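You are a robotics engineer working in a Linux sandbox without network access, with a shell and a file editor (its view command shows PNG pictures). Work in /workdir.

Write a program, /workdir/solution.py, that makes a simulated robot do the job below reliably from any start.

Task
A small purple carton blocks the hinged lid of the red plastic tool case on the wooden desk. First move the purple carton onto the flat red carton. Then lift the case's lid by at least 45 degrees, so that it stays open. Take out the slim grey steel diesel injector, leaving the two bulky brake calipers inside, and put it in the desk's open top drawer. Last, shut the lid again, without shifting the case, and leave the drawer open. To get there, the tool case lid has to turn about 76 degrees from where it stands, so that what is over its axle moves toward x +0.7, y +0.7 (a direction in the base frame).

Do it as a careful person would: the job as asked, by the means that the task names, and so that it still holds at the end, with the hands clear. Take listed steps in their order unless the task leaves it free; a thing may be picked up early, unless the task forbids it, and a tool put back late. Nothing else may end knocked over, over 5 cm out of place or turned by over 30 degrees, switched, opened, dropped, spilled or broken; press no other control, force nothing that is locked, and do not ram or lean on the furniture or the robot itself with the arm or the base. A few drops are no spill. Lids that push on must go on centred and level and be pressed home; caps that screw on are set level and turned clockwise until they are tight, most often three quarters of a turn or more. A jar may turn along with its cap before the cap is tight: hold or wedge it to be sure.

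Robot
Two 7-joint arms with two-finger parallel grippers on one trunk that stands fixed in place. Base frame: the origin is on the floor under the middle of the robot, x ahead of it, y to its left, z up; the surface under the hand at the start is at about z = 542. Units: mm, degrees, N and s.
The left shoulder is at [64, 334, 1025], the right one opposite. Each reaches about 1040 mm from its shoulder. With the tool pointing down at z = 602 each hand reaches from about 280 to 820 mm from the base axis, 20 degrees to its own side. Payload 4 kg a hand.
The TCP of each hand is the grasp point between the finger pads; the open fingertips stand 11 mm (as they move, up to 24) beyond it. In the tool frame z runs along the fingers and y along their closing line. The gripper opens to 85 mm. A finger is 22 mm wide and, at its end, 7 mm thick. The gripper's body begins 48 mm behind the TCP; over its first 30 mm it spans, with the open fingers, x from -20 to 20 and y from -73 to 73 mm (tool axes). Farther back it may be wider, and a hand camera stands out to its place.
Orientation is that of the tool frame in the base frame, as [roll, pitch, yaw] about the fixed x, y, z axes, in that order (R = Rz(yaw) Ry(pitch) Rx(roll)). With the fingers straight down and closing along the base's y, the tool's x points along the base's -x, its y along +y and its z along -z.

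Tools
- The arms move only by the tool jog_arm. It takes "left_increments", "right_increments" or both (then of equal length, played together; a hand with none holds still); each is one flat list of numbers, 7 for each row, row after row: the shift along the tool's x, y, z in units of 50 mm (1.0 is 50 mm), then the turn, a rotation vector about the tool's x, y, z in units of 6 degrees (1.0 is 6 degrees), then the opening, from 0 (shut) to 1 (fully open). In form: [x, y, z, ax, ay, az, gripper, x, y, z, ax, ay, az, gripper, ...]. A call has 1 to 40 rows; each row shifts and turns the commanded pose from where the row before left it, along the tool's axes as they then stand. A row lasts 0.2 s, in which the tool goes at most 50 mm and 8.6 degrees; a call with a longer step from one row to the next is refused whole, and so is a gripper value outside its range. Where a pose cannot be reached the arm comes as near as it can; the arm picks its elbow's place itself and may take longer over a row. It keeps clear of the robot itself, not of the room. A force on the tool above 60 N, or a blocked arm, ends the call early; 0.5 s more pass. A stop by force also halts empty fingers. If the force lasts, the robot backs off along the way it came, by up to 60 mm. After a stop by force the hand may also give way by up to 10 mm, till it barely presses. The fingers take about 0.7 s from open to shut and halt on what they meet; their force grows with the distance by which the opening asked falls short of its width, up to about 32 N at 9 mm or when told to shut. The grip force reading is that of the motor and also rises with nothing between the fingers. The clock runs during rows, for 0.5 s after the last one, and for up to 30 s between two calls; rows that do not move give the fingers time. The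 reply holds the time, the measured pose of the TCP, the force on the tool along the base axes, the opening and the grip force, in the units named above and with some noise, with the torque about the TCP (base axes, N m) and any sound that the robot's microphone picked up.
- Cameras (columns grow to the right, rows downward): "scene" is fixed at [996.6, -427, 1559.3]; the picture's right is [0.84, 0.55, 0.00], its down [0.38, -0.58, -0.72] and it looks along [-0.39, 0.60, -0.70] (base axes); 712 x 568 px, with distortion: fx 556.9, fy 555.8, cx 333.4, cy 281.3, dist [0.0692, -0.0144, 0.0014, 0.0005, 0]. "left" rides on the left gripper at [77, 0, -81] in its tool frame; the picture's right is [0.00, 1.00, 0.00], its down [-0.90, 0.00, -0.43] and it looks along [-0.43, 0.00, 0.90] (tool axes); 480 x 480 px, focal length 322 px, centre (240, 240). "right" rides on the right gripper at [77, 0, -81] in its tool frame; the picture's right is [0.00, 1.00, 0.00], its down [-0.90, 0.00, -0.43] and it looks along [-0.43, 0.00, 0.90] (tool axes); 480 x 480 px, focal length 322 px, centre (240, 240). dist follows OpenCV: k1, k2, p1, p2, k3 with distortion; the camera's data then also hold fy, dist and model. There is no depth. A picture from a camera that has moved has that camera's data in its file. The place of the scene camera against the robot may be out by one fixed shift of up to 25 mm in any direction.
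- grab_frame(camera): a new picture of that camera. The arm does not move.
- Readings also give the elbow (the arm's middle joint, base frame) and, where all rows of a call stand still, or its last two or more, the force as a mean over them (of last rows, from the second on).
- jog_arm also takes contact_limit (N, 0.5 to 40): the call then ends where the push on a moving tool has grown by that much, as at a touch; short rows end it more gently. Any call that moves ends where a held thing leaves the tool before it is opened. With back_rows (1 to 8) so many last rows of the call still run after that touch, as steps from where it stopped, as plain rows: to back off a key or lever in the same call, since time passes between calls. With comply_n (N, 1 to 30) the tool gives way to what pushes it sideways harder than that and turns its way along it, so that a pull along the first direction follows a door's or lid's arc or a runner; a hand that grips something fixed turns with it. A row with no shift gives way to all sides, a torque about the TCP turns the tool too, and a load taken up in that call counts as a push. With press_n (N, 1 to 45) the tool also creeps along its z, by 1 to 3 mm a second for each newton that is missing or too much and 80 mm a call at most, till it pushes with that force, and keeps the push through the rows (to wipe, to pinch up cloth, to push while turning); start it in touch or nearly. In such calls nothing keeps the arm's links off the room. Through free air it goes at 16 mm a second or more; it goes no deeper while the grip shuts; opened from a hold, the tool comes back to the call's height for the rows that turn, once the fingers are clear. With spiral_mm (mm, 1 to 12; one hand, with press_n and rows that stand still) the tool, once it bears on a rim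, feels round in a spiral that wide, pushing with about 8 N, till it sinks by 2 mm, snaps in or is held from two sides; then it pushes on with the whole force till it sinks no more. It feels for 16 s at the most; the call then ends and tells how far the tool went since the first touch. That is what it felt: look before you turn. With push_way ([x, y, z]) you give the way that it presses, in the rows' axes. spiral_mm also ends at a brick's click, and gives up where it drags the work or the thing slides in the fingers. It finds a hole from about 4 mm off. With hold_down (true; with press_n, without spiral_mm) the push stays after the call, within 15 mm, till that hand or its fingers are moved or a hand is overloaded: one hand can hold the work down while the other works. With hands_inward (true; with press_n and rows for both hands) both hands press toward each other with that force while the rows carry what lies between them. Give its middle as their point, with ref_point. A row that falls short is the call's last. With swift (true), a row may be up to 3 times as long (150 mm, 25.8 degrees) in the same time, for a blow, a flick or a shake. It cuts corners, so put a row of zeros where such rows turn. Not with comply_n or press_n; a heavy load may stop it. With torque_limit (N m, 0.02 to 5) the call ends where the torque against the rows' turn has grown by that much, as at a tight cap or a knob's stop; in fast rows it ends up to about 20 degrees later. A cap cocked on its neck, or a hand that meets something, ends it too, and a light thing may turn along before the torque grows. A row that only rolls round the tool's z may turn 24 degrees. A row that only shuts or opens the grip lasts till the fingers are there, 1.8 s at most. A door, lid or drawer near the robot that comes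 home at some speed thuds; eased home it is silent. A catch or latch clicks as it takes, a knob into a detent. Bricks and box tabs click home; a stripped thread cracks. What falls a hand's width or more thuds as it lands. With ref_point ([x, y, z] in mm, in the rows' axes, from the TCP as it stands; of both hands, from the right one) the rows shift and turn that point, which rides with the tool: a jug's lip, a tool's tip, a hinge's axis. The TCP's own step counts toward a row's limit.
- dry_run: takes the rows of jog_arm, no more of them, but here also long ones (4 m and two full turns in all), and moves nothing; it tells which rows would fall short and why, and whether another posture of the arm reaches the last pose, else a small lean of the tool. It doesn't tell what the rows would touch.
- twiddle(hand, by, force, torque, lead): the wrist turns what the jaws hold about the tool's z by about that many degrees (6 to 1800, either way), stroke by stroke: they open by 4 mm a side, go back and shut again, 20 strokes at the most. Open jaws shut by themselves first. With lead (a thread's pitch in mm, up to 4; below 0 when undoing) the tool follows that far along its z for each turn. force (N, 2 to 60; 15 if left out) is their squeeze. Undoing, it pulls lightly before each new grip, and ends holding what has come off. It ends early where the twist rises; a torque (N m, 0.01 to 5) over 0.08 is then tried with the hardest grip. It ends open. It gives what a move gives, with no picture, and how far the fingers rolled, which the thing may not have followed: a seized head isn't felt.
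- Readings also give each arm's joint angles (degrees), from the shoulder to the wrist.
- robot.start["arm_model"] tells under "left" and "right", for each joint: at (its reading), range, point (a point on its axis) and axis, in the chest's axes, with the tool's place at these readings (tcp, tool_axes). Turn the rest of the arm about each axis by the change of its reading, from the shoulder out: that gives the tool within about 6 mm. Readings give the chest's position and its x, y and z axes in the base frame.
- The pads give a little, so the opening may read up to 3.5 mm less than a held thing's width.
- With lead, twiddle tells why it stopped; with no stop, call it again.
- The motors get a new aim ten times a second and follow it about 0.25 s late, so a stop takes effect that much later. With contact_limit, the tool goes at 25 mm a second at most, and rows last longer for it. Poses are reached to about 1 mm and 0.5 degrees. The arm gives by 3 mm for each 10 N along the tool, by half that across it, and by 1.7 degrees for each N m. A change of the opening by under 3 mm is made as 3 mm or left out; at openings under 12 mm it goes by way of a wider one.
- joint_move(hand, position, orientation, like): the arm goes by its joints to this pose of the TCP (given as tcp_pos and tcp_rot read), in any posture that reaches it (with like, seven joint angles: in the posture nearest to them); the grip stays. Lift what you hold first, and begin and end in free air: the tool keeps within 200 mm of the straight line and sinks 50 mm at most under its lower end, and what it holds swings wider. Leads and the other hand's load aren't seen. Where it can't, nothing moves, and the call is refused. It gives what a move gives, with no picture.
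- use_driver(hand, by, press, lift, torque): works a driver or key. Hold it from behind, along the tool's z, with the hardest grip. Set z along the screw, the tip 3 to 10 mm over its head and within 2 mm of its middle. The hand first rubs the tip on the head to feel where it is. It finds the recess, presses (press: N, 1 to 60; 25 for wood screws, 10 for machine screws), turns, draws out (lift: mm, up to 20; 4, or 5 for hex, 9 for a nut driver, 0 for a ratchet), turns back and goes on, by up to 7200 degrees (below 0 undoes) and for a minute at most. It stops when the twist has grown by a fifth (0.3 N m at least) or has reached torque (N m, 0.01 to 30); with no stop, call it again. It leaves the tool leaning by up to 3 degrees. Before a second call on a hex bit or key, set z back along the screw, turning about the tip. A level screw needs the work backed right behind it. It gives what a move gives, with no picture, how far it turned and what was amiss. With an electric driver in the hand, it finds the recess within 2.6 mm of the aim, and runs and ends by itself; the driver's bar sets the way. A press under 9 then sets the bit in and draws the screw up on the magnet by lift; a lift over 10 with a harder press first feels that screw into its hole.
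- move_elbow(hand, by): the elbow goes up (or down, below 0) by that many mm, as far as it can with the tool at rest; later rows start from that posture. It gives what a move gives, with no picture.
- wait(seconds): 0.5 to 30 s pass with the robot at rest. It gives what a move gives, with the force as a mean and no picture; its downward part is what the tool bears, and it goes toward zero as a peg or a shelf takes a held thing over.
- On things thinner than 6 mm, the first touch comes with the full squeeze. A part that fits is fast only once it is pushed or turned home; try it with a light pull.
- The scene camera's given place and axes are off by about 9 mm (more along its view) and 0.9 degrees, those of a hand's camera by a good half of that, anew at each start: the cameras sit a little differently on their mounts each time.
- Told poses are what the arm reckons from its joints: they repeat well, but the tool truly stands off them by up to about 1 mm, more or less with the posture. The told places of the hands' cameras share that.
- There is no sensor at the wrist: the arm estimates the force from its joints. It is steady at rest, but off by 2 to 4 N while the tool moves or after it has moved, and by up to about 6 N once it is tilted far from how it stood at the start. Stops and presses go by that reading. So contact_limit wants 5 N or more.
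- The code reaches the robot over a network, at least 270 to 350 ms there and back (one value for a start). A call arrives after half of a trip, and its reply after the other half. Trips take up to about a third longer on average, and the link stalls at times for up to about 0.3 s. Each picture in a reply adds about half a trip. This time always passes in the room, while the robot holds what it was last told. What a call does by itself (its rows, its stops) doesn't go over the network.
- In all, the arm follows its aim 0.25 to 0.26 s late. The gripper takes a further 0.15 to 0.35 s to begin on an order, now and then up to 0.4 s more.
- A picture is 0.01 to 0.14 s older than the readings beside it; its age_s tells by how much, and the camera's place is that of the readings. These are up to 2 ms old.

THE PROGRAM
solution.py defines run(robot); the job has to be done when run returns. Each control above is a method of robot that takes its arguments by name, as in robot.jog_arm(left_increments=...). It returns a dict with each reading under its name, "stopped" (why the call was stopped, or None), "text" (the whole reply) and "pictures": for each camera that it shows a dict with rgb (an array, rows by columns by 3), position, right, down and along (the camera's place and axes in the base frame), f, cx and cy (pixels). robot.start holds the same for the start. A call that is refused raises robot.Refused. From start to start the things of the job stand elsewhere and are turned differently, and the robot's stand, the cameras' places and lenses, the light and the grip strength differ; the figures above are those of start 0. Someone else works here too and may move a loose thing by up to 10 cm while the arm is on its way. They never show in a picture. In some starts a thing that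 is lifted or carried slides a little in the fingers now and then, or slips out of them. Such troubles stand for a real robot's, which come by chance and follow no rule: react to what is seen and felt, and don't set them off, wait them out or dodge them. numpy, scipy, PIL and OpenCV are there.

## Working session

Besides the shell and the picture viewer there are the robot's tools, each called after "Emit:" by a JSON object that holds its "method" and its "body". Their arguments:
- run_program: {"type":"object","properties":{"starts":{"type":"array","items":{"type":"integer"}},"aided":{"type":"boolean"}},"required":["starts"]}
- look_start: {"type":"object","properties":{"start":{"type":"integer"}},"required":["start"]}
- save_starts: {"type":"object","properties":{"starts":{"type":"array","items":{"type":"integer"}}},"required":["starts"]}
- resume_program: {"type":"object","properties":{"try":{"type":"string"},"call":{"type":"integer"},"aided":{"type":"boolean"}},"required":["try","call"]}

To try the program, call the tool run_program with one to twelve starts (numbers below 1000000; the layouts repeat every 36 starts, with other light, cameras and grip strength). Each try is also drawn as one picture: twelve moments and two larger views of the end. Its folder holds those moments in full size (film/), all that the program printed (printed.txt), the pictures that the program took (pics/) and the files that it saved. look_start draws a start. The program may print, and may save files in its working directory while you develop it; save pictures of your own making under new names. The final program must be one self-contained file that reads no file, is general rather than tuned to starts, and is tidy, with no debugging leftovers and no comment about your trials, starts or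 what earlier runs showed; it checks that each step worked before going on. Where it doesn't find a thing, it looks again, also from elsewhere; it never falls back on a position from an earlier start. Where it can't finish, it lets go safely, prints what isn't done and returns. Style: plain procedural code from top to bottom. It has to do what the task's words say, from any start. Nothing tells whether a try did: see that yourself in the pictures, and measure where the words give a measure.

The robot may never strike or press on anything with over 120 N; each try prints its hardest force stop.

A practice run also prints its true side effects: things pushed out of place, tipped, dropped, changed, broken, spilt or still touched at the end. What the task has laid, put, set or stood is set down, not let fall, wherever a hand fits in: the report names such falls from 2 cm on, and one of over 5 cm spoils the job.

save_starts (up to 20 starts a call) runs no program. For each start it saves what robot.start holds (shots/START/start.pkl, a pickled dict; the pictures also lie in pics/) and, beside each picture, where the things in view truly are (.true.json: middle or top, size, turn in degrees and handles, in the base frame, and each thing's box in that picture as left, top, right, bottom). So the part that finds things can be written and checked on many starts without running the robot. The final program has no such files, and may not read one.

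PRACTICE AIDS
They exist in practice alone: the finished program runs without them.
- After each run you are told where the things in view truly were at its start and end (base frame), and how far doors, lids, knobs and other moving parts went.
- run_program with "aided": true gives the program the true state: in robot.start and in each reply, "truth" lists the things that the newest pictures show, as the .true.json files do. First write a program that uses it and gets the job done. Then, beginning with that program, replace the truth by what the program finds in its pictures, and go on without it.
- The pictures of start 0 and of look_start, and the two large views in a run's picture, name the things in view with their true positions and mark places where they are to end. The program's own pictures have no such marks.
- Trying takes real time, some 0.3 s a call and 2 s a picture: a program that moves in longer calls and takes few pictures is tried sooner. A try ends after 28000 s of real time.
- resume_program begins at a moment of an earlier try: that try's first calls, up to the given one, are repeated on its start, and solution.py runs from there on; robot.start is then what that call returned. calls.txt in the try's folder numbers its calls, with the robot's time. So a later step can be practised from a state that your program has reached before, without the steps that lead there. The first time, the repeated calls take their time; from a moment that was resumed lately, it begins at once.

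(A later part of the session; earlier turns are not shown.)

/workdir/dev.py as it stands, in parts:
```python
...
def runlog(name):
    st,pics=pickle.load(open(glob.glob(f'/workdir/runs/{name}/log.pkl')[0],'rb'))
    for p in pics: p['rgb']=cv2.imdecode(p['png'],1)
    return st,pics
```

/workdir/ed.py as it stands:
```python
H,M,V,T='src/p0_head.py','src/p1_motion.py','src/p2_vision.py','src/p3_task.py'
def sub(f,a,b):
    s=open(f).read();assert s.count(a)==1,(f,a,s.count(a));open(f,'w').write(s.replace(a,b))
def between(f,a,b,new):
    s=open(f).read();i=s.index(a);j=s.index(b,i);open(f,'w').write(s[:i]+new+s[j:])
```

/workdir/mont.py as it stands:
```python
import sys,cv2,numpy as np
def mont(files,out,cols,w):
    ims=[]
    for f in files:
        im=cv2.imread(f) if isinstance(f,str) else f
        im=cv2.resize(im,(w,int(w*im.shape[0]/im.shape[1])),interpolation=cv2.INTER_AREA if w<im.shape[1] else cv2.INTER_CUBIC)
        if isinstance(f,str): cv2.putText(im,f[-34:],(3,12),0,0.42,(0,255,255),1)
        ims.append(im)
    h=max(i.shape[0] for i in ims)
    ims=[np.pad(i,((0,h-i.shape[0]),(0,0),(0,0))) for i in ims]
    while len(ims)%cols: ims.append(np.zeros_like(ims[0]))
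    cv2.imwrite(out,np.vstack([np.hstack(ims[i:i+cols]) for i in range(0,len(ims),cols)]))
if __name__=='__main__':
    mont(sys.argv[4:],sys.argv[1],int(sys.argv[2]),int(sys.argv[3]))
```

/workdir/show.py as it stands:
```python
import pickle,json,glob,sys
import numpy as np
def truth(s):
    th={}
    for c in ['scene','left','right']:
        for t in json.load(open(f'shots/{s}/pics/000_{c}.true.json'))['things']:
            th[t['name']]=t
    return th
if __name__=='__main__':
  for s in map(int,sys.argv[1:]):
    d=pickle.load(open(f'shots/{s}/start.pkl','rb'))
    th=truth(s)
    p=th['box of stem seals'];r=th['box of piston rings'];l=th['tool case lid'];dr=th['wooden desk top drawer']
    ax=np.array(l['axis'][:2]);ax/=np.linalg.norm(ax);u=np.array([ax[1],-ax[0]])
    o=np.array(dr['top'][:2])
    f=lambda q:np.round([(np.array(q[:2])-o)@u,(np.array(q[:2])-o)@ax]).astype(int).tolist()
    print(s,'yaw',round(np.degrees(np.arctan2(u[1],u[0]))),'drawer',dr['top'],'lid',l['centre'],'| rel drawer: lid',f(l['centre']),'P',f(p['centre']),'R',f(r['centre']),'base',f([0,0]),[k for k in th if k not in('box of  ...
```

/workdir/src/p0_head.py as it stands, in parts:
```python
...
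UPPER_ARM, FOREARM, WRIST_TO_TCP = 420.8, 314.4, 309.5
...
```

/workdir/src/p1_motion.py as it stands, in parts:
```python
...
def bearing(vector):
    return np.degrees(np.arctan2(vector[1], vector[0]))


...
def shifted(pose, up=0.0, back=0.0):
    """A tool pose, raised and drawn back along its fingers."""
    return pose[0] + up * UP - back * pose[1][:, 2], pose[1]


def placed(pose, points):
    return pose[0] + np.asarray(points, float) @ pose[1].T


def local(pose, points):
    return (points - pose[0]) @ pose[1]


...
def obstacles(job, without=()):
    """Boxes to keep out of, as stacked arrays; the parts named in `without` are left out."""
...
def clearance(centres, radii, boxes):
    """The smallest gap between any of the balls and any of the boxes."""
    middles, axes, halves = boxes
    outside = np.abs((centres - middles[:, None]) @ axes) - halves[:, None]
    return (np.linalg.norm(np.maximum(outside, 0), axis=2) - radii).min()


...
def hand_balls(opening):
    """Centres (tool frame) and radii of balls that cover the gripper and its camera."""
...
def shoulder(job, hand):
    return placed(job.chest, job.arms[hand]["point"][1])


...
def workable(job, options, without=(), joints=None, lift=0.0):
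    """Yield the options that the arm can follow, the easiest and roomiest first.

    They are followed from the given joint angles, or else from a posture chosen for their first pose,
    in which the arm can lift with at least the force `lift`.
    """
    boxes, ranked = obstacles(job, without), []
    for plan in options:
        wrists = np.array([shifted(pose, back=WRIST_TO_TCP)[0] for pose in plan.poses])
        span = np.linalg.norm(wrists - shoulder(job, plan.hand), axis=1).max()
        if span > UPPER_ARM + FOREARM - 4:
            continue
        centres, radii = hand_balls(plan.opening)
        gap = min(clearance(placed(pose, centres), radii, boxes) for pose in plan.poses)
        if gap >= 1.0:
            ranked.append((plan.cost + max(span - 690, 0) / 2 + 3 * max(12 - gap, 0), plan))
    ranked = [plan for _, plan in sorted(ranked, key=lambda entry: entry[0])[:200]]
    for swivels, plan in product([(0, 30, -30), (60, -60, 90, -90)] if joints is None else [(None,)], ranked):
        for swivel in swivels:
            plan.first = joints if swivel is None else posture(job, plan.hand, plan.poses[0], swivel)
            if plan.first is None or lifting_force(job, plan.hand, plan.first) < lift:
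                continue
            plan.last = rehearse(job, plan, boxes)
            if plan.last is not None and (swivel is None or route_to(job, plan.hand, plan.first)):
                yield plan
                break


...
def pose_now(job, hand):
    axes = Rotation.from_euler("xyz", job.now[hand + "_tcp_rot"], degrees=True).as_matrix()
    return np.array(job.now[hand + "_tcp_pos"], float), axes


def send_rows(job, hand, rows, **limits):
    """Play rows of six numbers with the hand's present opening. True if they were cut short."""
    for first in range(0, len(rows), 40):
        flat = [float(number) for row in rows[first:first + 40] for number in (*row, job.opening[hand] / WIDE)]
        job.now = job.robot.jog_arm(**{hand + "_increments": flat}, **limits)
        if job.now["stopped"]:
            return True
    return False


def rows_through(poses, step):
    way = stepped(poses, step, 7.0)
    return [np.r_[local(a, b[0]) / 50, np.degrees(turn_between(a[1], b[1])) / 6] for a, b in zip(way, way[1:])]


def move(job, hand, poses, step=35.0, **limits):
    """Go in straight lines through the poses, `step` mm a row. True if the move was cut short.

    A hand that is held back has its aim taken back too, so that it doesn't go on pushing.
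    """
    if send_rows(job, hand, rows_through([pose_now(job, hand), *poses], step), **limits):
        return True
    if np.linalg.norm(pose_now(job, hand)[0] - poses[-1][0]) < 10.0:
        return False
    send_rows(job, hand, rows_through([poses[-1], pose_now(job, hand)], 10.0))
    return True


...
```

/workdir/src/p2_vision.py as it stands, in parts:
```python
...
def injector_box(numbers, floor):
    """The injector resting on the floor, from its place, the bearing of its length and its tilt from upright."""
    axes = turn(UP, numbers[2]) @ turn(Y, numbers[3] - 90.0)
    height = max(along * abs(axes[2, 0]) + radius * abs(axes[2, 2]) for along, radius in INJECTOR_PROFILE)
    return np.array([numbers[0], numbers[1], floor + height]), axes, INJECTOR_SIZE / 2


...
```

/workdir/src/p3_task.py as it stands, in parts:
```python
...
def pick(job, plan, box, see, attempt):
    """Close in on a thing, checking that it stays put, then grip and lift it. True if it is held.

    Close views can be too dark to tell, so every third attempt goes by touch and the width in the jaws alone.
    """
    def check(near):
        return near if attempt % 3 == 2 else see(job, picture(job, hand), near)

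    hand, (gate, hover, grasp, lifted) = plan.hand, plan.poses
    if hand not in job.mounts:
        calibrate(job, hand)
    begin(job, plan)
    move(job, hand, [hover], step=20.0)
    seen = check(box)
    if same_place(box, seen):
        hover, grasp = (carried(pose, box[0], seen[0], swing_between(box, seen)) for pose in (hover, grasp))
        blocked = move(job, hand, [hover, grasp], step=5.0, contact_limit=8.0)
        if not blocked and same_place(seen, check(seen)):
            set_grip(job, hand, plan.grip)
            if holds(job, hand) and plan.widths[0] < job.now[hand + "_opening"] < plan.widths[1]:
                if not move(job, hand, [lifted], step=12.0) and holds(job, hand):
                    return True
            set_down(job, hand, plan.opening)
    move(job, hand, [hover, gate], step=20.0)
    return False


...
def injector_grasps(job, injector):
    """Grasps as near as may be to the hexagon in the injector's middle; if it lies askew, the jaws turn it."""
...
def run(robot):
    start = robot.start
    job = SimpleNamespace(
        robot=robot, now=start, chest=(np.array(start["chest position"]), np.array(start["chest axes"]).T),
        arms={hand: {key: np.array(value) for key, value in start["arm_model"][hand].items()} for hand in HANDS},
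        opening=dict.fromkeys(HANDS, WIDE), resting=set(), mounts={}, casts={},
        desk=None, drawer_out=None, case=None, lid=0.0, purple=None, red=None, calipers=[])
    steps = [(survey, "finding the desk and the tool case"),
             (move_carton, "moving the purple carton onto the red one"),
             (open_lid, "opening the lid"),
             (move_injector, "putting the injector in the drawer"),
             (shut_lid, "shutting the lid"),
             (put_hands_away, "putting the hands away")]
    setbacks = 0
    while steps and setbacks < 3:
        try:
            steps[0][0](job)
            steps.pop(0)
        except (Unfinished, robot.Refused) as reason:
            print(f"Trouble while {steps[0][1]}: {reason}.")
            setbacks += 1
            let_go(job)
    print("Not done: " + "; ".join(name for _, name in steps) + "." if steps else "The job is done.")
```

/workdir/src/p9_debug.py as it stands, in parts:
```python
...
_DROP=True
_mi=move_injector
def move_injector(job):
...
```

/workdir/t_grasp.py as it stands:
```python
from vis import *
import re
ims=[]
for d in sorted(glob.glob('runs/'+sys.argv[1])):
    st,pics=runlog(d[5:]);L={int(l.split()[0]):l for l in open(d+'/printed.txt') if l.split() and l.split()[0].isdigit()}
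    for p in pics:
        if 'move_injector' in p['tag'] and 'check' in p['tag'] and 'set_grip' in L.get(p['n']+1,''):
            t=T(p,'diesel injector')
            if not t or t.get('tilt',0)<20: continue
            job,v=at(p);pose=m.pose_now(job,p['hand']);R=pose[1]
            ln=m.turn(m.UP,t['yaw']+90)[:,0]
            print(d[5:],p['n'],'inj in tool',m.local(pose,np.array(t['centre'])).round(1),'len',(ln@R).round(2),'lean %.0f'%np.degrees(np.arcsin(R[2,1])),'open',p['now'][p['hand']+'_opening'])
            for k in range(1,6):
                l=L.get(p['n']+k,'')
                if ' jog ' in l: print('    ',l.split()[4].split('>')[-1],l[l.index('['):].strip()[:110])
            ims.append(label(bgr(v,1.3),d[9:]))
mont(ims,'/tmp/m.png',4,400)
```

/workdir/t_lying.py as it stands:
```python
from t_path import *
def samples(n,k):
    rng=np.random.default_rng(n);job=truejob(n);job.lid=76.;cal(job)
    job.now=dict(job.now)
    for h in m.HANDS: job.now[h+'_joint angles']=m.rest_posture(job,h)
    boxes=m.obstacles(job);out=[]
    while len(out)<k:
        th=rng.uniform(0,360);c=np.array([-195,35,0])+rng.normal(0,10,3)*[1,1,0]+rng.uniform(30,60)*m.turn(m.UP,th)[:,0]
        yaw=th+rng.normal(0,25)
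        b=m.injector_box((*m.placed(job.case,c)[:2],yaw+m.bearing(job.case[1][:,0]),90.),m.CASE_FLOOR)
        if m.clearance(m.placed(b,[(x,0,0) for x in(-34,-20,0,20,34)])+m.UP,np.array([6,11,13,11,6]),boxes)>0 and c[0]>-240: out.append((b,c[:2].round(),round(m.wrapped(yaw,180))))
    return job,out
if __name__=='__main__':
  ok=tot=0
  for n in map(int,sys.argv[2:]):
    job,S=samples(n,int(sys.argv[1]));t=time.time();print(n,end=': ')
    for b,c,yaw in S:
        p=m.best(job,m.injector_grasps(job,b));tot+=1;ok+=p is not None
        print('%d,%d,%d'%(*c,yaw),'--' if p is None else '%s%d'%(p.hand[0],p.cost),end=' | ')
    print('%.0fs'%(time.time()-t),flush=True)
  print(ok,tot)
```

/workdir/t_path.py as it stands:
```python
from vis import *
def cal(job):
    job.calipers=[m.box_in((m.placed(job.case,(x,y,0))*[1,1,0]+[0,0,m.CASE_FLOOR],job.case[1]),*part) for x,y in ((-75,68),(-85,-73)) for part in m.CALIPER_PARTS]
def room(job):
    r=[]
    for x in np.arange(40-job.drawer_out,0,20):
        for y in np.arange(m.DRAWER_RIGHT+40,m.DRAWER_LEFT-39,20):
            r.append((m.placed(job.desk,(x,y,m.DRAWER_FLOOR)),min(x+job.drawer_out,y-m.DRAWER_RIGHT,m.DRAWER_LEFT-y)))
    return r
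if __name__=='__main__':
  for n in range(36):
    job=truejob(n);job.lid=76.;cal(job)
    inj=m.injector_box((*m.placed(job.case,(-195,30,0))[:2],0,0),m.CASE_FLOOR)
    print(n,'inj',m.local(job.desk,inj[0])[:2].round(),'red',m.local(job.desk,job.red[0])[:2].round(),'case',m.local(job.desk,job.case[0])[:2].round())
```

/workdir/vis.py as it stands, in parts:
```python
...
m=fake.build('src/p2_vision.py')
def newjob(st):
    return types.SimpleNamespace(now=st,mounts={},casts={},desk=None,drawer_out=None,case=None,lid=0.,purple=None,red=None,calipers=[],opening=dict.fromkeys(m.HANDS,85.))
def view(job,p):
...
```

```bash
cd /workdir && export OMP_NUM_THREADS=1; for r in runs/022_*; do echo == $r; sed -n '/LAID/,$p' $r/printed.txt | grep -E "^V (see_inj|follow.*None off)|Trouble|held thing|pick.*STOP|one" | sed -E 's/\[ *[0-9-]+\. +[0-9-]+\. +[0-9]+\.\] off/off/; s/_injector//' | cut -c1-150 | uniq; done; grep -n -B4 -A8 "60 N\|above 60" runs/022_start7/printed.txt | cut -c1-260
```

```text
== runs/022_start15
V see off [-1.   0.4  1.9] case [-217.  -23.  -39.] yaw 79 tilt 81 true [-217.  -24.  -41.] yaw 79 tilt 90
Trouble while putting the injector in the drawer: the injector is out of reach.
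V see off [-1.   0.4  1.8] case [-217.  -23.  -39.] yaw 78 tilt 81 true [-217.  -24.  -41.] yaw 79 tilt 90
Trouble while putting the injector in the drawer: the injector is out of reach.
V see off [-1.1  0.4  2.1] case [-217.  -23.  -39.] yaw 79 tilt 80 true [-217.  -24.  -41.] yaw 79 tilt 90
Trouble while putting the injector in the drawer: the injector is out of reach.
Not done: putting the injector in the drawer; shutting the lid; putting the hands away.
== runs/022_start21
V see off [2.5 1.4 0.2] case [-199.   87.  -41.] yaw -57 tilt 88 true [-202.   88.  -41.] yaw -59 tilt 90
V see off [-1.1 -1.6 17. ] case [-494.  247. -227.] yaw 51 tilt 50 true [-492.  247. -244.] yaw 47 tilt 90
The job is done.
== runs/022_start22
76 t190 joi r move:1379>move_injector:1297>look_in_drawer:1270>look_at:430>begin:410 [903  10 768] F [-0.8 -2.  -0.4] o 50.0 0.4 dq 43.6 STOP stopped 
Trouble while putting the injector in the drawer: the right arm was stopped on its way.
V see off [ 1.3 -1.8  0.3] case [-216.  -24.  -41.] yaw -87 tilt 87 true [-215.  -22.  -41.] yaw -85 tilt 90
Trouble while putting the injector in the drawer: the injector is out of reach.
V see off [ 1.3 -1.5  0.3] case [-215.  -24.  -41.] yaw -87 tilt 87 true [-215.  -22.  -41.] yaw -85 tilt 90
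Trouble while putting the injector in the drawer: the injector is out of reach.
Not done: putting the injector in the drawer; shutting the lid; putting the hands away.
== runs/022_start28
V see off [-0.6  0.5  0.8] case [-179.   90.  -40.] yaw 68 tilt 83 true [-179.   89.  -41.] yaw 70 tilt 90
V see off [-3.5 -2.  16. ] case [-513.  243. -228.] yaw -56 tilt 52 true [-509.  242. -244.] yaw -48 tilt 90
The job is done.
== runs/022_start29
V see off [0.2 1.6 0. ] case [-199.   91.  -41.] yaw -61 tilt 89 true [-201.   90.  -41.] yaw -62 tilt 90
V see off [ 0.2 -3.9 16. ] case [-478.  261. -228.] yaw 30 tilt 52 true [-476.  264. -244.] yaw 28 tilt 90
The job is done.
== runs/022_start32
V see off [-1.5  0.1  0.2] case [-196.    3.  -14.] yaw -18 tilt 2 true [-195.    2.  -14.] yaw 71 tilt 0
V see off [-0.9 -1.3  0. ] case [-385.  346. -217.] yaw -45 tilt 0 true [-383.  346. -217.] yaw 72 tilt 0
The job is done.
== runs/022_start33
V see off [-4.2 -0.1  0.6] case [-173.  101.  -40.] yaw 67 tilt 85 true [-170.   98.  -41.] yaw 66 tilt 90
V see off [ 1.7 -4.3 10.7] case [-438.  252. -233.] yaw 87 tilt 62 true [-436.  256. -244.] yaw 82 tilt 90
The job is done.
== runs/022_start34
V see off [-1.8 -0.2  0.2] case [-198.   -4.  -14.] yaw -49 tilt 1 true [-196.   -5.  -14.] yaw -86 tilt 0
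V see off [-1.6 -5.2 16.8] case [-399.  212. -227.] yaw -6 tilt 51 true [-394.  214. -244.] yaw -1 tilt 90
The job is done.
== runs/022_start37
V see off [-1.4  0.2  0.2] case [-202.   94.  -41.] yaw -85 tilt 88 true [-202.   92.  -41.] yaw -85 tilt 90
V see off [ 0.3 -1.7  8.9] case [-405.  200. -235.] yaw -60 tilt 65 true [-404.  201. -244.] yaw -56 tilt 90
The job is done.
== runs/022_start46
V see off [-2.1  1.7  0.5] case [-172.  -33.  -41.] yaw -65 tilt 86 true [-170.  -34.  -41.] yaw -65 tilt 90
77 t212 jog r move:1379>move_injector:1309>pick:972 [ 598 -578  786] F [2.3 1.1 1.8] o 49.2 0.6 err 11.2 dq 1.2 STOP stopped in row 14 (right hand): t
V see off [-1.9  1.4  0.2] case [-172.  -33.  -41.] yaw -65 tilt 88 true [-170.  -34.  -41.] yaw -65 tilt 90
90 t245 jog r move:1379>move_injector:1309>pick:972 [ 600 -577  784] F [1.4 0.1 3.1] o 50.0 0.0 err 10.2 dq 1.2 STOP stopped in row 14 (right hand): t
V see off [-1.8  1.3  0.2] case [-172.  -33.  -41.] yaw -65 tilt 88 true [-170.  -34.  -41.] yaw -65 tilt 90
V see off [0.6 0.6 3.6] case [-433.  274. -240.] yaw -79 tilt 77 true [-434.  273. -244.] yaw -79 tilt 90
The job is done.
== runs/022_start7
V see off [-1.9 -0.   0. ] case [-209.  -28.  -41.] yaw 5 tilt 89 true [-208.  -29.  -41.] yaw 4 tilt 90
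V see off [-3.  -3.3 14.2] case [-393.  228. -230.] yaw -27 tilt 56 true [-388.  228. -244.] yaw -22 tilt 90
The job is done.
== runs/022_start8
V see off [ 0.5 -0.1  0.4] case [-186.  -45.  -41.] yaw -62 tilt 86 true [-187.  -45.  -41.] yaw -64 tilt 90
79 t209 jog r move:1379>move_injector:1310>carry:987 [ 491 -342  784] F [ 0.8 -1.4  0.6] o 15.1 1.2 err 175.8 dq 28.6 heard: thud, thud STOP stopped i
V see None off None 
V see off None case [-510.  100. -217.] yaw 69 tilt 17
The job is done.
86-73 t178 joi r move_injector:1374>begin:410 [834  11 895] F [-1.9  3.4  0.1] o 85.3 0.1 dq 2.9 
87-74 t180 jog r move_injector:1374>begin:411>set_grip:377 [834  12 895] F [-1.7  2.4  0.8] o 55.1 0.2 err 0.6 dq 0.9 
88-75 t182 jog r move_injector:1375 [864  43 809] F [-0.1  0.9  0.7] o 55.1 0.1 err 1.0 dq 0.5 
89-76 t185 jog r move_injector:1377 [910  -2 834] F [-1.4  3.4  0. ] o 55.1 0.0 err 75.8 dq - 
90:77 t188 jog r move_injector:1377 [903   5 768] F [-0.6  2.9  4.3] o 49.9 0.0 err 8.5 dq - STOP stopped in row 8 (right hand): the force on the tool passed its limit at 60 N (the readings are from after the stop); the commanded pose is now the measured one
91-LAID
92-78 t192 joi r move_injector:1379>move_injector:1297>look_in_drawer:1270>look_at:430>begin:410 [ 649   16 1075] F [-0.2  2.5  0.9] o 55.1 0.0 dq 2.0 
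93-79 t195 joi r move_injector:1379>move_injector:1297>look_in_drawer:1270>look_at:430>begin:410 [536 -62 849] F [0.2 2.8 1.7] o 55.1 0.0 dq 2.8 
94-80 t197 jog r move_injector:1379>move_injector:1297>look_in_drawer:1270>look_at:430>begin:411>set_grip:377 [536 -62 850] F [-0.8  2.2  1.4] o 85.3 0.1 err 0.7 dq 0.1 
95-81 pic right move_injector:1379>move_injector:1297>look_in_drawer:1270>look_at:431
96-82 t200 joi r move_injector:1379>move_injector:1298>find_injector:1287>look_for_injector:1275>look_at:430>begin:410 [710 -11 900] F [-2.1  2.6  0.3] o 85.3 0.1 dq 1.4 
97-83 t203 joi r move_injector:1379>move_injector:1298>find_injector:1287>look_for_injector:1275>look_at:430>begin:410 [839 -28 950] F [-0.7  1.8  1.1] o 85.3 0.2 dq 0.3 
98-84 pic right move_injector:1379>move_injector:1298>find_injector:1287>look_for_injector:1275>look_at:431
```

```bash
cd /workdir && export OMP_NUM_THREADS=1; python3 t_grasp.py '022_*' | grep -v "feel\|carry"
```

```text
022_start21 101 inj in tool [-2.1  2.9 20.1] len [-0.98 -0.03 -0.18] lean 12 open 40.5
     set_grip:377 [774 128 779] F [-1.   0.   2.8] o 26.9 42.9 err 2.2 dq 0.2
     pick:976 [775 128 860] F [-0.3 -0.1 -2.5] o 26.4 42.9 err 1.5 dq 1.7
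022_start28 98 inj in tool [-16.    0.5  16.9] len [-0.86  0.02 -0.5 ] lean -12 open 40.0
     set_grip:377 [883 225 782] F [-0.8 -0.5  1.9] o 26.7 41.3 err 2.2 dq 0.1
     pick:976 [882 225 864] F [-2.2 -3.4 -3.9] o 26.4 40.8 err 2.3 dq 1.2
022_start29 96 inj in tool [-15.6   2.2  14.8] len [-0.94 -0.03 -0.35] lean 12 open 40.5
     set_grip:377 [810 151 777] F [-0.7 -2.3  3. ] o 28.3 35.9 err 1.2 dq 0.2
     pick:976 [808 152 861] F [ 0.3 -0.9 -2.5] o 28.1 35.5 err 0.7 dq 1.3
022_start33 85 inj in tool [-4.  -2.6 20.5] len [-0.92 -0.28 -0.27] lean -12 open 49.3
     set_grip:377 [778  73 780] F [-0.7 -0.2  2.1] o 29.6 26.8 err 2.9 dq 0.6
     pick:976 [774  75 861] F [-0.5 -1.1 -4.7] o 25.5 27.1 err 3.4 dq 0.5
022_start37 87 inj in tool [-2.9  1.4 19.9] len [-0.94 -0.   -0.34] lean 12 open 40.3
     set_grip:377 [738  93 782] F [-2.3 -0.3  4.9] o 25.6 33.0 err 5.1 dq 0.4
     pick:976 [736  95 858] F [ 1.2 -0.5 -1.1] o 25.6 32.4 err 3.8 dq 0.9
022_start7 93 inj in tool [-24.3   7.9   7.3] len [ 0.78 -0.23  0.59] lean 12 open 49.1
     set_grip:377 [906   9 779] F [1.7 1.9 3.5] o 21.6 30.4 err 1.7 dq 0.1
     pick:976 [905   9 858] F [ 0.5  2.3 -1.8] o 21.6 30.7 err 2.8 dq 0.3
022_start8 75 inj in tool [-4.8 -1.6 16. ] len [-0.64 -0.73 -0.23] lean 0 open 67.2
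     set_grip:377 [ 781 -646  775] F [ 0.8 -1.3  3.2] o 32.9 33.2 err 0.7 dq 0.4
     pick:976 [ 778 -644  859] F [ 0.2 -0.8  0.2] o 32.9 33.2 err 0.7 dq 0.4
     move_injector:1315 [ 491 -342  880] F [ 1.4 -0.4  0.9] o 0.0 26.0 err 0.2 dq 0.3 heard: thud
```

```bash
cd /workdir && grep -n -E "^(76|77)\b" -A0 runs/022_start7/calls.txt | cut -c1-700; grep -E "^7[3-8] " runs/022_start22/printed.txt | cut -c1-330; grep -h -o -E "(fell|falls) short.{0,200}" -r runs/*/printed.txt runs/*/calls.txt | head; grep -E "^(7[0-9]|8[0-9]|9[0-9]|10[0-9]) .*(pick|carry)" runs/022_start46/printed.txt | grep -v " pic " | cut -c1-330; grep -E "^(7[4-9]|80) " runs/022_start8/printed.txt | cut -c1-300;  grep -h "unlatch" runs/02*/printed.txt | awk '{for(i=1;i<=NF;i++) if($i=="err") print $(i+1)}' | sort -n | tail -5
```

```text
76:76 185.4 s jog_arm
77:77 188.5 s jog_arm
73 t181 jog r move_injector:1375 [872  38 810] F [-0.3  1.7 -1.5] o 55.2 0.1 err 1.0 dq 0.8 
74 t184 jog r move_injector:1377 [912  -4 822] F [-1.2 -0.6 -1.7] o 55.2 0.1 err 89.6 dq - 
75 t188 jog r move_injector:1377 [904   8 767] F [-5.3 -3.8 24. ] o 55.6 6.1 err 33.7 dq - 
76 t190 joi r move_injector:1379>move_injector:1297>look_in_drawer:1270>look_at:430>begin:410 [903  10 768] F [-0.8 -2.  -0.4] o 50.0 0.4 dq 43.6 STOP stopped (right hand): the held thing left the tool; the commanded pose is now the measured one
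77 t194 jog r let_go:1335 [873 -19 832] F [ 1.4  0.7 -2.1] o 55.6 0.0 err 1.7 dq 0.6 
78 t196 joi r move_injector:1379>move_injector:1297>look_in_drawer:1270>look_at:430>begin:410 [ 617    3 1077] F [ 0.3 -1.9 -2.9] o 55.6 0.0 dq 2.0 
72 t200 joi r move_injector:1379>move_injector:1309>pick:967>begin:410 [ 630 -393  914] F [ 2.2 -0.5 -0.6] o 85.2 0.0 dq 12.8 
73 t204 joi r move_injector:1379>move_injector:1309>pick:967>begin:410 [ 581 -559  900] F [ 1.5  0.2 -1.5] o 85.2 0.1 dq 1.3 
74 t206 jog r move_injector:1379>move_injector:1309>pick:967>begin:411>set_grip:377 [ 581 -559  900] F [ 1.6  0.1 -1.8] o 49.2 0.1 err 0.3 dq 0.1 
75 t208 jog r move_injector:1379>move_injector:1309>pick:968 [ 588 -568  837] F [ 1.5 -0.6 -0.2] o 49.2 0.0 err 0.5 dq 0.4 
77 t212 jog r move_injector:1379>move_injector:1309>pick:972 [ 598 -578  786] F [2.3 1.1 1.8] o 49.2 0.6 err 11.2 dq 1.2 STOP stopped in row 14 (right hand): the force on the tool changed by as much as was asked; the commanded pose now lies on the row's line, as far along as the tool got
78 t214 jog r move_injector:1379>move_injector:1309>pick:979 [ 580 -558  900] F [ 2.1 -1.1 -1.9] o 49.2 0.1 err 1.1 dq 0.7 
85 t233 joi r move_injector:1379>move_injector:1309>pick:967>begin:410 [ 628 -395  914] F [ 1.5 -0.1 -1.1] o 85.2 0.0 dq 6.8 
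86 t237 joi r move_injector:1379>move_injector:1309>pick:967>begin:410 [ 582 -559  900] F [ 2.8 -0.3 -0.7] o 85.2 0.0 dq 1.2 
87 t238 jog r move_injector:1379>move_injector:1309>pick:967>begin:411>set_grip:377 [ 581 -559  900] F [ 2.   0.2 -0.7] o 49.2 0.1 err 0.3 dq 0.6 
88 t240 jog r move_injector:1379>move_injector:1309>pick:968 [ 589 -568  837] F [ 1.3 -0.6  1.1] o 49.2 0.1 err 0.2 dq 0.8 
90 t245 jog r move_injector:1379>move_injector:1309>pick:972 [ 600 -577  784] F [1.4 0.1 3.1] o 50.0 0.0 err 10.2 dq 1.2 STOP stopped in row 14 (right hand): the force on the tool changed by as much as was asked; the commanded pose now lies on the row's line, as far along as the tool got
91 t247 jog r move_injector:1379>move_injector:1309>pick:979 [ 583 -558  899] F [ 1.6  0.4 -1.4] o 49.2 0.1 err 2.1 dq 0.7 
98 t266 joi r move_injector:1379>move_injector:1309>pick:967>begin:410 [ 630 -394  915] F [ 3.1 -1.  -1.7] o 85.2 0.0 dq 7.8 
99 t270 joi r move_injector:1379>move_injector:1309>pick:967>begin:410 [ 582 -559  900] F [ 1.7  0.4 -1.7] o 85.2 0.0 dq 0.9 
100 t272 jog r move_injector:1379>move_injector:1309>pick:967>begin:411>set_grip:377 [ 581 -559  900] F [ 1.3  0.5 -1.6] o 49.2 0.0 err 0.5 dq 0.1 
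101 t273 jog r move_injector:1379>move_injector:1309>pick:968 [ 590 -568  836] F [ 2.1 -0.4  0.1] o 49.2 0.0 err 1.1 dq 1.1 
102 t277 jog r move_injector:1379>move_injector:1309>pick:972 [ 596 -578  774] F [ 3.   2.3 -0.9] o 49.6 0.8 err 0.6 dq 0.7 
103 t279 jog r move_injector:1379>move_injector:1309>pick:974>set_grip:377 [ 596 -579  776] F [2.7 0.5 1. ] o 32.0 27.2 err 2.0 dq 0.2 
104 t281 jog r move_injector:1379>move_injector:1309>pick:976 [ 596 -576  858] F [ 2.   0.8 -3.8] o 32.0 27.2 err 1.6 dq 0.7 
105 t285 jog r move_injector:1379>move_injector:1310>carry:987 [ 338 -269  859] F [ 3.4  0.2 -3.6] o 32.0 26.9 err 0.5 dq 1.2 
106 t288 jog r move_injector:1379>move_injector:1310>carry:987 [ 337 -269  606] F [ 1.7  0.4 -2.1] o 32.0 26.8 err 0.5 dq 0.6 
74 t199 jog r move_injector:1379>move_injector:1309>pick:972 [ 781 -646  775] F [ 1.2 -1.9  1. ] o 67.2 0.1 err 0.6 dq 0.4 
75 pic right move_injector:1379>move_injector:1309>pick:973>check:962
76 t201 jog r move_injector:1379>move_injector:1309>pick:974>set_grip:377 [ 781 -646  775] F [ 0.8 -1.3  3.2] o 32.9 33.2 err 0.7 dq 0.4 
77 t204 jog r move_injector:1379>move_injector:1309>pick:976 [ 778 -644  859] F [ 0.2 -0.8  0.2] o 32.9 33.2 err 0.7 dq 0.4 
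78 t208 jog r move_injector:1379>move_injector:1310>carry:987 [ 491 -342  859] F [ 1.7 -1.7 -0.6] o 31.9 31.5 err 0.8 dq 2.5 
79 t209 jog r move_injector:1379>move_injector:1310>carry:987 [ 491 -342  784] F [ 0.8 -1.4  0.6] o 15.1 1.2 err 175.8 dq 28.6 heard: thud, thud STOP stopped in row 4 (right hand): the held thing left the tool; the commanded pose is now the measured one
80 t211 jog r move_injector:1379>move_injector:1315 [ 491 -342  880] F [ 1.4 -0.4  0.9] o 0.0 26.0 err 0.2 dq 0.3 heard: thud 
1.1
1.1
1.2
1.3
1.4
```

```bash
cd /workdir && grep -E "raise_lid|swing_up|unlatch" runs/014_start79/printed.txt runs/015_start79/printed.txt runs/016_start79/printed.txt | cut -c1-260 | head -40; head -c 2500 runs/015_start79/printed.txt; ls exp; python3 - <<'E'
from dev import *
st,pics=runlog('022_start7')
print(pics[5]['now'].keys()); print(pics[5]['now']['text'][:1500])
E
```

```text
[832.1, -3.8, 854.0] [-113.2, -15.6, -76.9] F [1.9, -0.8, 1.5] T [-0.41, 0.13, 0.83] q [38.1, 66.5, 2.7, 68.1, 106.3, 40.2, -60.4] el [366.8, 95.9, 1191.9] 85.2 None
[832.1, -3.2, 859.0] [-113.2, -15.6, -77.0] F [2.4, -1.0, 0.5] T [-0.32, 0.0, 0.82] q [38.0, 65.9, 2.7, 68.4, 106.2, 40.1, -60.1] el [366.0, 97.1, 1196.1] 85.2 None
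    4 [-0.09 -0.2   0.06  0.24  0.27 -0.1  -0.21]
[832.1, -4.4, 862.1] [-113.2, -15.6, -77.0] F [2.2, -0.7, 2.2] T [-0.35, 0.26, 0.76] q [38.1, 65.7, 2.6, 68.2, 105.7, 40.1, -59.4] el [364.9, 98.1, 1198.3] 85.2 None
    8 [ 0.04  0.01  0.03 -0.05  0.08 -0.04  0.01]
[831.3, -3.9, 862.5] [-113.3, -15.5, -76.5] F [0.2, -1.1, 0.7] T [-0.28, 0.29, 0.77] q [38.2, 65.7, 2.4, 68.0, 104.7, 40.5, -58.6] el [365.0, 97.1, 1197.9] 85.2 None
    10 [ 0.15  0.21 -0.15 -0.28 -0.75  0.4   0.55]
[831.7, -3.9, 863.0] [-113.6, -15.4, -76.6] F [0.5, -2.4, -6.5] T [-0.21, 0.27, 0.83] q [38.0, 65.5, 2.4, 68.0, 104.5, 40.1, -58.0] el [365.0, 98.2, 1199.0] 85.2 None
    12 [-0.02  0.21 -0.09 -0.32 -0.78  0.01  0.88]
[831.7, -4.0, 863.2] [-113.3, -15.3, -77.3] F [0.5, -2.7, -7.2] T [-0.33, 0.19, 0.74] q [38.0, 65.3, 2.6, 68.6, 105.9, 39.8, -59.3] el [364.9, 99.0, 1199.9] 85.2 None
    14 [-0.03  0.22  0.09  0.25  0.81 -0.24 -0.66]
[831.6, -3.8, 863.2] [-113.3, -15.6, -77.1] F [2.5, -5.6, -7.4] T [-0.29, 0.14, 0.94] q [38.0, 65.4, 2.6, 68.6, 105.8, 39.9, -59.5] el [364.9, 99.0, 1199.9] 85.2 None
    16 [-0.    0.52  0.14  0.19  0.83 -0.11 -1.09]
[834.7, -1.6, 892.0] [-112.3, -16.2, -76.7] F [4.3, -0.9, 0.4] T [-0.22, 0.31, 0.71] q [38.0, 63.2, 2.6, 68.4, 104.1, 40.3, -57.3] el [359.9, 103.1, 1214.1] 85.2 None
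    20 [ 0.02 -1.27  0.18 -0.1  -0.55  0.36  0.63]
[831.5, -4.6, 876.0] [-113.3, -15.7, -77.0] F [4.1, -1.1, 0.1] T [-0.22, 0.19, 0.87] q [38.0, 64.2, 2.4, 68.6, 104.4, 39.8, -57.7] el [361.9, 100.9, 1208.1] 85.2 None
    24 [ 0.01  0.13 -0.02  0.05  0.16 -0.06 -0.3 ]
[831.9, -4.6, 882.0] [-113.3, -15.7, -77.0] F [3.6, -0.4, -1.4] T [-0.26, -0.05, 0.67] q [38.0, 63.6, 2.3, 68.7, 103.9, 39.7, -56.9] el [361.0, 102.0, 1211.0] 85.2 None
    28 [ 0.05 -0.09 -0.05  0.12  0.   -0.11 -0.04]
clock: 126.0
left_tcp_pos: [831.9, -4.6, 882.0]
left_tcp_rot: [-113.3, -15.7, -77.0]
left_force: [3.6, -0.4, -1.4]
left_wrist_torque: [-0.26, -0.05, 0.67]
left_opening: 85.2
left_finger_force: 0.4
left_joint angles: [38.0, 63.6, 2.3, 68.7, 103.9, 39.7, -56.9]
left_elbow: [361.0, 102.0, 1211.0]
right_tcp_pos: [268.0, -222.2, 1328.6]
right_tcp_rot: [-180.0, -26.9, 27.1]
rightbase.py
e1.py
e2.py
e3.py
e4.py
e5.py
e6.py
dict_keys(['stopped', 'text', 'clock', 'left_tcp_pos', 'left_tcp_rot', 'left_force', 'left_wrist_torque', 'left_opening', 'left_finger_force', 'left_joint angles', 'left_elbow', 'right_tcp_pos', 'right_tcp_rot', 'right_force', 'right_wrist_torque', 'right_opening', 'right_finger_force', 'right_joint angles', 'right_elbow', 'chest position', 'chest axes'])
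clock: 27.1
left_tcp_pos: [290.3, 289.4, 1328.0]
left_tcp_rot: [-180.0, -26.9, -9.8]
left_force: [-0.5, 0.3, -0.4]
left_wrist_torque: [0.11, -0.07, 0.18]
left_opening: 85.3
left_finger_force: 0.0
left_joint angles: [8.9, -22.0, -0.2, 75.0, -0.4, 100.0, 0.6]
left_elbow: [-95.0, 360.0, 1415.0]
right_tcp_pos: [567.2, 56.6, 1125.9]
right_tcp_rot: [179.9, -27.1, 45.1]
right_force: [1.2, 0.5, -0.5]
right_wrist_torque: [0.16, 0.34, 0.05]
right_opening: 85.3
right_finger_force: 0.1
right_joint angles: [35.3, 26.0, 0.6, 64.3, -5.4, 63.1, 11.6]
right_elbow: [213.1, -228.1, 1403.0]
chest position: [-0.0, -0.0, 1024.5]
chest axes: [[1.0, 0.0, 0.0], [0.0, 1.0, 0.0], [0.0, 0.0, 1.0]]
```

```bash
cd /workdir && grep -E "open_lid" runs/014_start79/printed.txt | grep " jog " | cut -c1-240 | head -14; cat exp/base.py | head -30; cat > exp/e7.py <<'E'

def run(robot):
    start=robot.start
    job=SimpleNamespace(robot=robot,now=start,opening={'right':55.,'left':85.})
    def show(t):
        r=job.now;print(t,r['right_tcp_pos'],r['right_force'],'stopped',r['stopped'],[k for k in r if k not in start],[l for l in r['text'].split('\n') if not l.startswith(('left','right_','chest','clock'))])
    p=pose_now(job,'right');print(p[0])
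    goal=(p[0]+[60,-40,120],p[1])
    send_rows(job,'right',rows_through([p,goal],8.));show('short')
    send_rows(job,'right',np.zeros((2,6)));show('zero')
    q=pose_now(job,'right')
    send_rows(job,'right',rows_through([q,p],8.));show('back')
    send_rows(job,'right',rows_through([p,goal],45.));show('short')
    q=pose_now(job,'right')
    send_rows(job,'right',rows_through([q,p],8.));show('back')
E
cat src/p0_head.py src/p1_motion.py exp/e7.py > solution.py
```

```text
48 t108 jog l open_lid:1068 [821 -15 856] F [ 2.9 -0.7  0. ] o 85.2 0.1 err 0.5 dq 0.2 
49 t112 jog l open_lid:1069>feel:347 [832  -4 854] F [ 1.9 -0.8  1.5] o 85.2 0.0 err 1.2 dq 0.6 
50 t116 jog l open_lid:1070 [830  -4 864] F [ 4.2 -5.8 -9.3] o 85.2 0.7 err 20.0 dq 1.4 
51 t118 jog l open_lid:1073 [835  19 863] F [-1.  -1.  -2.7] o 85.2 0.2 err 98.8 dq 6.4 STOP stopped in row 6 (left hand): the arm was blocked (hand on something outside); the commanded pose is now the measured one
54 t125 jog l open_lid:1068 [821 -15 856] F [ 2.4 -0.9 -0.8] o 85.2 0.0 err 1.3 dq 0.6 
55 t128 jog l open_lid:1069>feel:347 [832  -3 855] F [ 2.7 -1.7  1.1] o 85.2 0.0 err 0.5 dq 1.2 
56 t132 jog l open_lid:1070 [833  -3 883] F [ 1.3 -0.1  0.3] o 85.2 0.0 err 1.5 dq 0.2 
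57 t134 jog l open_lid:1073 [850  14 962] F [ 3.7 -1.9  2.3] o 85.2 0.0 err 1.6 dq 0.8 
58 t137 jog l open_lid:1073 [ 882   47 1025] F [ 1.2 -0.9 -0.5] o 85.2 0.0 err 0.7 dq 1.0 
59 t139 jog l open_lid:1073 [ 927   91 1074] F [ 2.5 -0.1  1. ] o 85.2 0.0 err 0.9 dq 0.9 
60 t141 jog l open_lid:1073 [ 980  143 1101] F [2.5 0.  0.7] o 85.2 0.1 err 1.0 dq 0.6 
61 t143 jog l open_lid:1076 [ 913  118 1123] F [ 2.8 -1.6  1.6] o 85.2 0.1 err 0.9 dq 1.6 
70 t172 jog l open_lid:1068 [820 -15 855] F [ 5.3 -0.6  0.3] o 85.2 0.1 err 0.5 dq 0.5 
71 t175 jog l open_lid:1069>feel:347 [834  -2 856] F [ 3.1 -2.6  0.9] o 85.2 0.1 err 0.9 dq 0.6 
import numpy as np, cv2, pickle
from scipy.spatial.transform import Rotation as Rot
UP=np.array([0,0,1.])
S={}
def unit(v):
    v=np.asarray(v,float);return v/np.linalg.norm(v)
def pose(h):
    r=S['r'];return np.array(r[h+'_tcp_pos'],float),Rot.from_euler('xyz',r[h+'_tcp_rot'],degrees=True).as_matrix()
def tool(az,tilt,roll=0):
    return Rot.from_euler('ZYZ',[az,180-tilt,180+roll],degrees=True).as_matrix()
def rows_for(p,R,way,grip,step=45,turn=8):
    rows=[]
    for q,Q in way:
        rv=Rot.from_matrix(R.T@Q).as_rotvec();n=int(max(1,np.ceil(np.linalg.norm(q-p)/step),np.ceil(np.degrees(np.linalg.norm(rv))/turn)))
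        d=(q-p)/n;dR=Rot.from_rotvec(rv/n).as_matrix()
        for i in range(n):
            rows.append([*(R.T@d/50),*(np.degrees(rv)/n/6),grip]);R=R@dR
        p=q
    return rows
def log(tag,h):
    r=S['r'];print(tag,h,'t',r['clock'],r[h+'_tcp_pos'],r[h+'_tcp_rot'],'F',r[h+'_force'],'op',r[h+'_opening'],r[h+'_finger_force'],'q',r[h+'_joint angles'],[l[:200] for l in r['text'].split('\n') if not l.startswith(('left','right','chest','clock'))])
def move(robot,h,way,grip,step=45,turn=8,tag='',**kw):
    rows=rows_for(*pose(h),way,grip,step,turn)
    for i in range(0,len(rows),40):
        S['r']=robot.jog_arm(**{h+'_increments':[float(x) for r in rows[i:i+40] for x in r]},**kw)
        if S['r']['stopped']:break
    p,R=pose(h);log(tag+' err %s %.2f'%(np.round(p-way[-1][0],1),np.degrees(Rot.from_matrix(R.T@way[-1][1]).magnitude())),h)
    return S['r']
def grip(robot,h,g):
    S['r']=robot.jog_arm(**{h+'_increments':[0,0,0,0,0,0,g]*2});log('grip',h)
```

Emit:
{"method": "resume_program", "body": {"try": "022_start7", "call": 75}}

```text
start 7: the program ran to its end; ended at 195 s after 5 calls; force stops 0; side effects: none; picture: runs/023_start7/film.png
truly, at the start (base frame, mm): box of stem seals middle [854.0, 58.0, 864.0], turned -51.0 degrees; box of piston rings middle [754.0, 226.0, 757.0], turned -69.0 degrees; tool case lid middle [934.0, 67.0, 830.0], turned to -0.0 degrees (shut 0.0, open 105.0); wooden desk top drawer top [673.0, 45.0, 542.0], turned -45.0 degrees; can of copper grease middle [382.0, 549.0, 1249.0], turned -44.0 degrees; brake caliper middle [497.0, 454.0, 957.0], turned -45.0 degrees; brake caliper middle [390.0, 560.0, 957.0], turned -44.0 degrees
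truly, at the end (base frame, mm): box of stem seals middle [751.0, 226.0, 800.0], turned 3.0 degrees; box of piston rings middle [754.0, 226.0, 757.0], turned -69.0 degrees; tool case lid middle [1023.0, 156.0, 930.0], turned to 75.9 degrees (shut 0.0, open 105.0); diesel injector middle [865.0, 40.0, 785.0], turned 45.0 degrees; wooden desk top drawer top [673.0, 45.0, 542.0], turned -45.0 degrees; tool case middle [918.0, 51.0, 770.0], turned -45.0 degrees; brake caliper middle [923.0, 151.0, 782.0], turned 45.0 degrees; rusty caliper middle [1015.0, 45.0, 782.0], turned 45.0 degrees; can of copper grease middle [382.0, 549.0, 1249.0], turned -44.0 degrees; wooden desk top drawer middle [641.0, 12.0, 593.0], slid to 260.0 (shut 0.0, open 332.0); hose clip middle [702.0, -49.0, 547.0], turned -47.0 degrees; hose clip middle [663.0, -8.0, 547.0], turned -44.0 degrees; tin of body filler middle [828.0, 385.0, 775.0], turned -43.0 degrees; hose clip middle [701.0, -129.0, 547.0], turned -46.0 degrees; hose clip middle [665.0, -90.0, 547.0], turned -43.0 degrees; hose clip middle [625.0, -48.0, 547.0], turned -45.0 degrees
truly, parts that move: tool case lid turns from 0 (shut) to 105 (open) degrees: -0 at the start, -0 to 75.9 on the way, 75.9 at the end; wooden desk top drawer slides from 0 (shut) to 332 (open) mm: 260 at the start, 260 to 260 on the way, 260 at the end; wooden desk bottom drawer slides from 0 (shut) to 332 (open) mm: 0 at the start, 0 to 0 on the way, 0 at the end
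[864.4  42.8 809.1]
short [899.9, 19.1, 882.5] [0.4, 2.5, 0.3] stopped None ['right hand out of reach, approached as far as the arm can'] ['right hand out of reach, approached as far as the arm can: row 12 (row 12: joint 4 at its end (1 is at the shoulder); short by 9.0 mm and 0.0 degrees)', "right joints allow a turn about the tool's z of: [210.0, -140.0]"]
zero [899.9, 18.9, 882.0] [0.0, 2.7, 0.2] stopped None ['left_mean force', 'right_mean force'] ["right joints allow a turn about the tool's z of: [210.0, -140.0]"]
back [863.9, 42.7, 809.4] [0.2, 2.7, 0.7] stopped None [] ["right joints allow a turn about the tool's z of: [230.0, -150.0]"]
short [899.2, 19.0, 880.8] [-1.1, 2.0, 1.1] stopped None ['right hand out of reach, approached as far as the arm can'] ['right hand out of reach, approached as far as the arm can: row 3 (row 3: joint 4 at its end (1 is at the shoulder); short by 22.0 mm and 0.0 degrees)', "right joints allow a turn about the tool's z of: [210.0, -140.0]"]
back [863.4, 43.2, 809.1] [-1.7, 2.9, 0.9] stopped None [] ["right joints allow a turn about the tool's z of: [230.0, -150.0]"]
```

```bash
cd /workdir && export OMP_NUM_THREADS=1 && python3 - <<'E'
from ed import *
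sub(M,'''        if job.now["stopped"]:
            return True
    return False


def rows_through''','''        if job.now["stopped"] or "out of reach" in job.now["text"]:
            return True
    return False


def rows_through''')
sub(M,'''    if np.linalg.norm(pose_now(job, hand)[0] - poses[-1][0]) < 10.0:
        return False
    send_rows(job, hand, rows_through([poses[-1], pose_now(job, hand)], 10.0))
    return True
''','''    lag = np.linalg.norm(pose_now(job, hand)[0] - poses[-1][0])
    if 10.0 < lag < 40.0:
        send_rows(job, hand, rows_through([poses[-1], pose_now(job, hand)], 10.0))
    return lag > 10.0
''')
sub(M,'''            ranked.append((plan.cost + max(span - 690, 0) / 2 + 3 * max(12 - gap, 0), plan))''',
'''            repeats = sum(np.linalg.norm(plan.poses[0][0] - gate) < 15.0 for gate in job.failed)
            ranked.append((plan.cost + max(span - 690, 0) / 2 + 3 * max(12 - gap, 0) + 15 * repeats, plan))''')
sub(M,'''the easiest and roomiest first.''','''the easiest, roomiest and least tried first.''')
sub(T,'''    move(job, hand, [hover, gate], step=20.0)
    return False''','''    move(job, hand, [hover, gate], step=20.0)
    job.failed.append(gate[0])
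    return False''')
sub(T,"resting=set(), mounts={}, casts={},","resting=set(), failed=[], mounts={}, casts={},")
sub('vis.py',"mounts={},casts={},","mounts={},casts={},failed=[],")
E
cat > t_l3.py <<'E'
from t_lying import *
from itertools import product
globals().update({k:v for k,v in vars(m).items() if k[0]!='_' and k not in('T',)})
for n,x,y,yaw in ((15,-217,-23,79),(22,-216,-24,-87),(0,-218,17,83),(3,-223,-27,-79),(7,-226,54,-69),(8,-204,91,84),(8,-209,-6,64),(12,-223,8,74),(33,-217,-16,83)):
    job,S=samples(n,1)
    b=m.injector_box((*m.placed(job.case,(x,y,0))[:2],yaw+m.bearing(job.case[1][:,0]),90.),m.CASE_FLOOR)
    boxes=obstacles(job);R=[]
    for plan in injector_grasps(job,b):
        wrists = np.array([shifted(pose, back=WRIST_TO_TCP)[0] for pose in plan.poses])
        span = np.linalg.norm(wrists - shoulder(job, plan.hand), axis=1)
        centres, radii = hand_balls(plan.opening)
        gaps=[clearance(placed(pose, centres), radii, boxes) for pose in plan.poses]
        R.append((min(gaps),span.max(),span[2],plan,gaps))
    for k in (1,2):
        g=max([r for r in R if r[k]<731],key=lambda r:r[0]);A=g[3].poses[2][1]
        print(n,x,y,yaw,k,np.round(g[4],1),round(g[1]),g[3].hand,g[3].opening,'lean %.0f'%np.degrees(np.arcsin(A[2,1])),(A[:,2]@job.case[1]).round(2),local(g[3].poses[2],b[0]).round())
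E
python3 t_l3.py
```

```text
15 -217 -23 79 1 [23.4 25.4  0.9 51.1] 702 left 49.0 lean 24 [-0.27 -0.66 -0.7 ] [ 7.  4. 39.]
15 -217 -23 79 2 [23.4 25.4  0.9 51.1] 702 left 49.0 lean 24 [-0.27 -0.66 -0.7 ] [ 7.  4. 39.]
22 -216 -24 -87 1 [42.9 23.5 -1.7 52.2] 722 left 40.0 lean 24 [-0.22 -0.78 -0.59] [-11.  -3.  20.]
22 -216 -24 -87 2 [42.9 23.5 -1.7 52.2] 722 left 40.0 lean 24 [-0.22 -0.78 -0.59] [-11.  -3.  20.]
0 -218 17 83 1 [ 7.  30.7  1.7 42.7] 708 left 49.0 lean 24 [-0.33 -0.39 -0.86] [17.  5. 34.]
0 -218 17 83 2 [ 7.  30.7  1.7 42.7] 708 left 49.0 lean 24 [-0.33 -0.39 -0.86] [17.  5. 34.]
3 -223 -27 -79 1 [42.5 25.5 -3.9 52. ] 717 left 40.0 lean 24 [-0.18 -0.69 -0.7 ] [-27.  -2.   7.]
3 -223 -27 -79 2 [51.8 29.4 -3.9 54.6] 733 left 49.0 lean 24 [-0.1  -0.6  -0.79] [-26.  -7.  10.]
7 -226 54 -69 1 [58.1 16.8  3.6 32.4] 683 right 49.0 lean -24 [ 0.34 -0.73 -0.59] [ 2. -3. 39.]
7 -226 54 -69 2 [58.1 16.8  3.6 32.4] 683 right 49.0 lean -24 [ 0.34 -0.73 -0.59] [ 2. -3. 39.]
8 -204 91 84 1 [69.1 13.9 -5.3 38.2] 725 right 40.0 lean 12 [ 0.23  0.48 -0.85] [-15.   0.  14.]
8 -204 91 84 2 [68.  32.6  0.2 59.9] 741 right 67.0 lean -24 [ 0.3   0.65 -0.7 ] [-9.  2. 22.]
8 -209 -6 64 1 [65.5 20.4 -0.5 38.1] 728 right 67.0 lean 12 [ 0.07 -0.2  -0.98] [-0.  1. 18.]
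8 -209 -6 64 2 [54.2 20.1  2.4 37.1] 740 right 67.0 lean 24 [-0.03 -0.44 -0.9 ] [ 2.  0. 23.]
12 -223 8 74 1 [ 7.6 30.  -0.6 45.1] 699 left 49.0 lean 12 [-0.41 -0.34 -0.85] [16. -6. 31.]
12 -223 8 74 2 [ 7.6 30.  -0.6 45.1] 699 left 49.0 lean 12 [-0.41 -0.34 -0.85] [16. -6. 31.]
33 -217 -16 83 1 [16.7 29.9  1.4 47.8] 728 left 49.0 lean 24 [-0.28 -0.54 -0.79] [12.  4. 37.]
33 -217 -16 83 2 [16.7 29.9  1.4 47.8] 728 left 49.0 lean 24 [-0.28 -0.54 -0.79] [12.  4. 37.]
```

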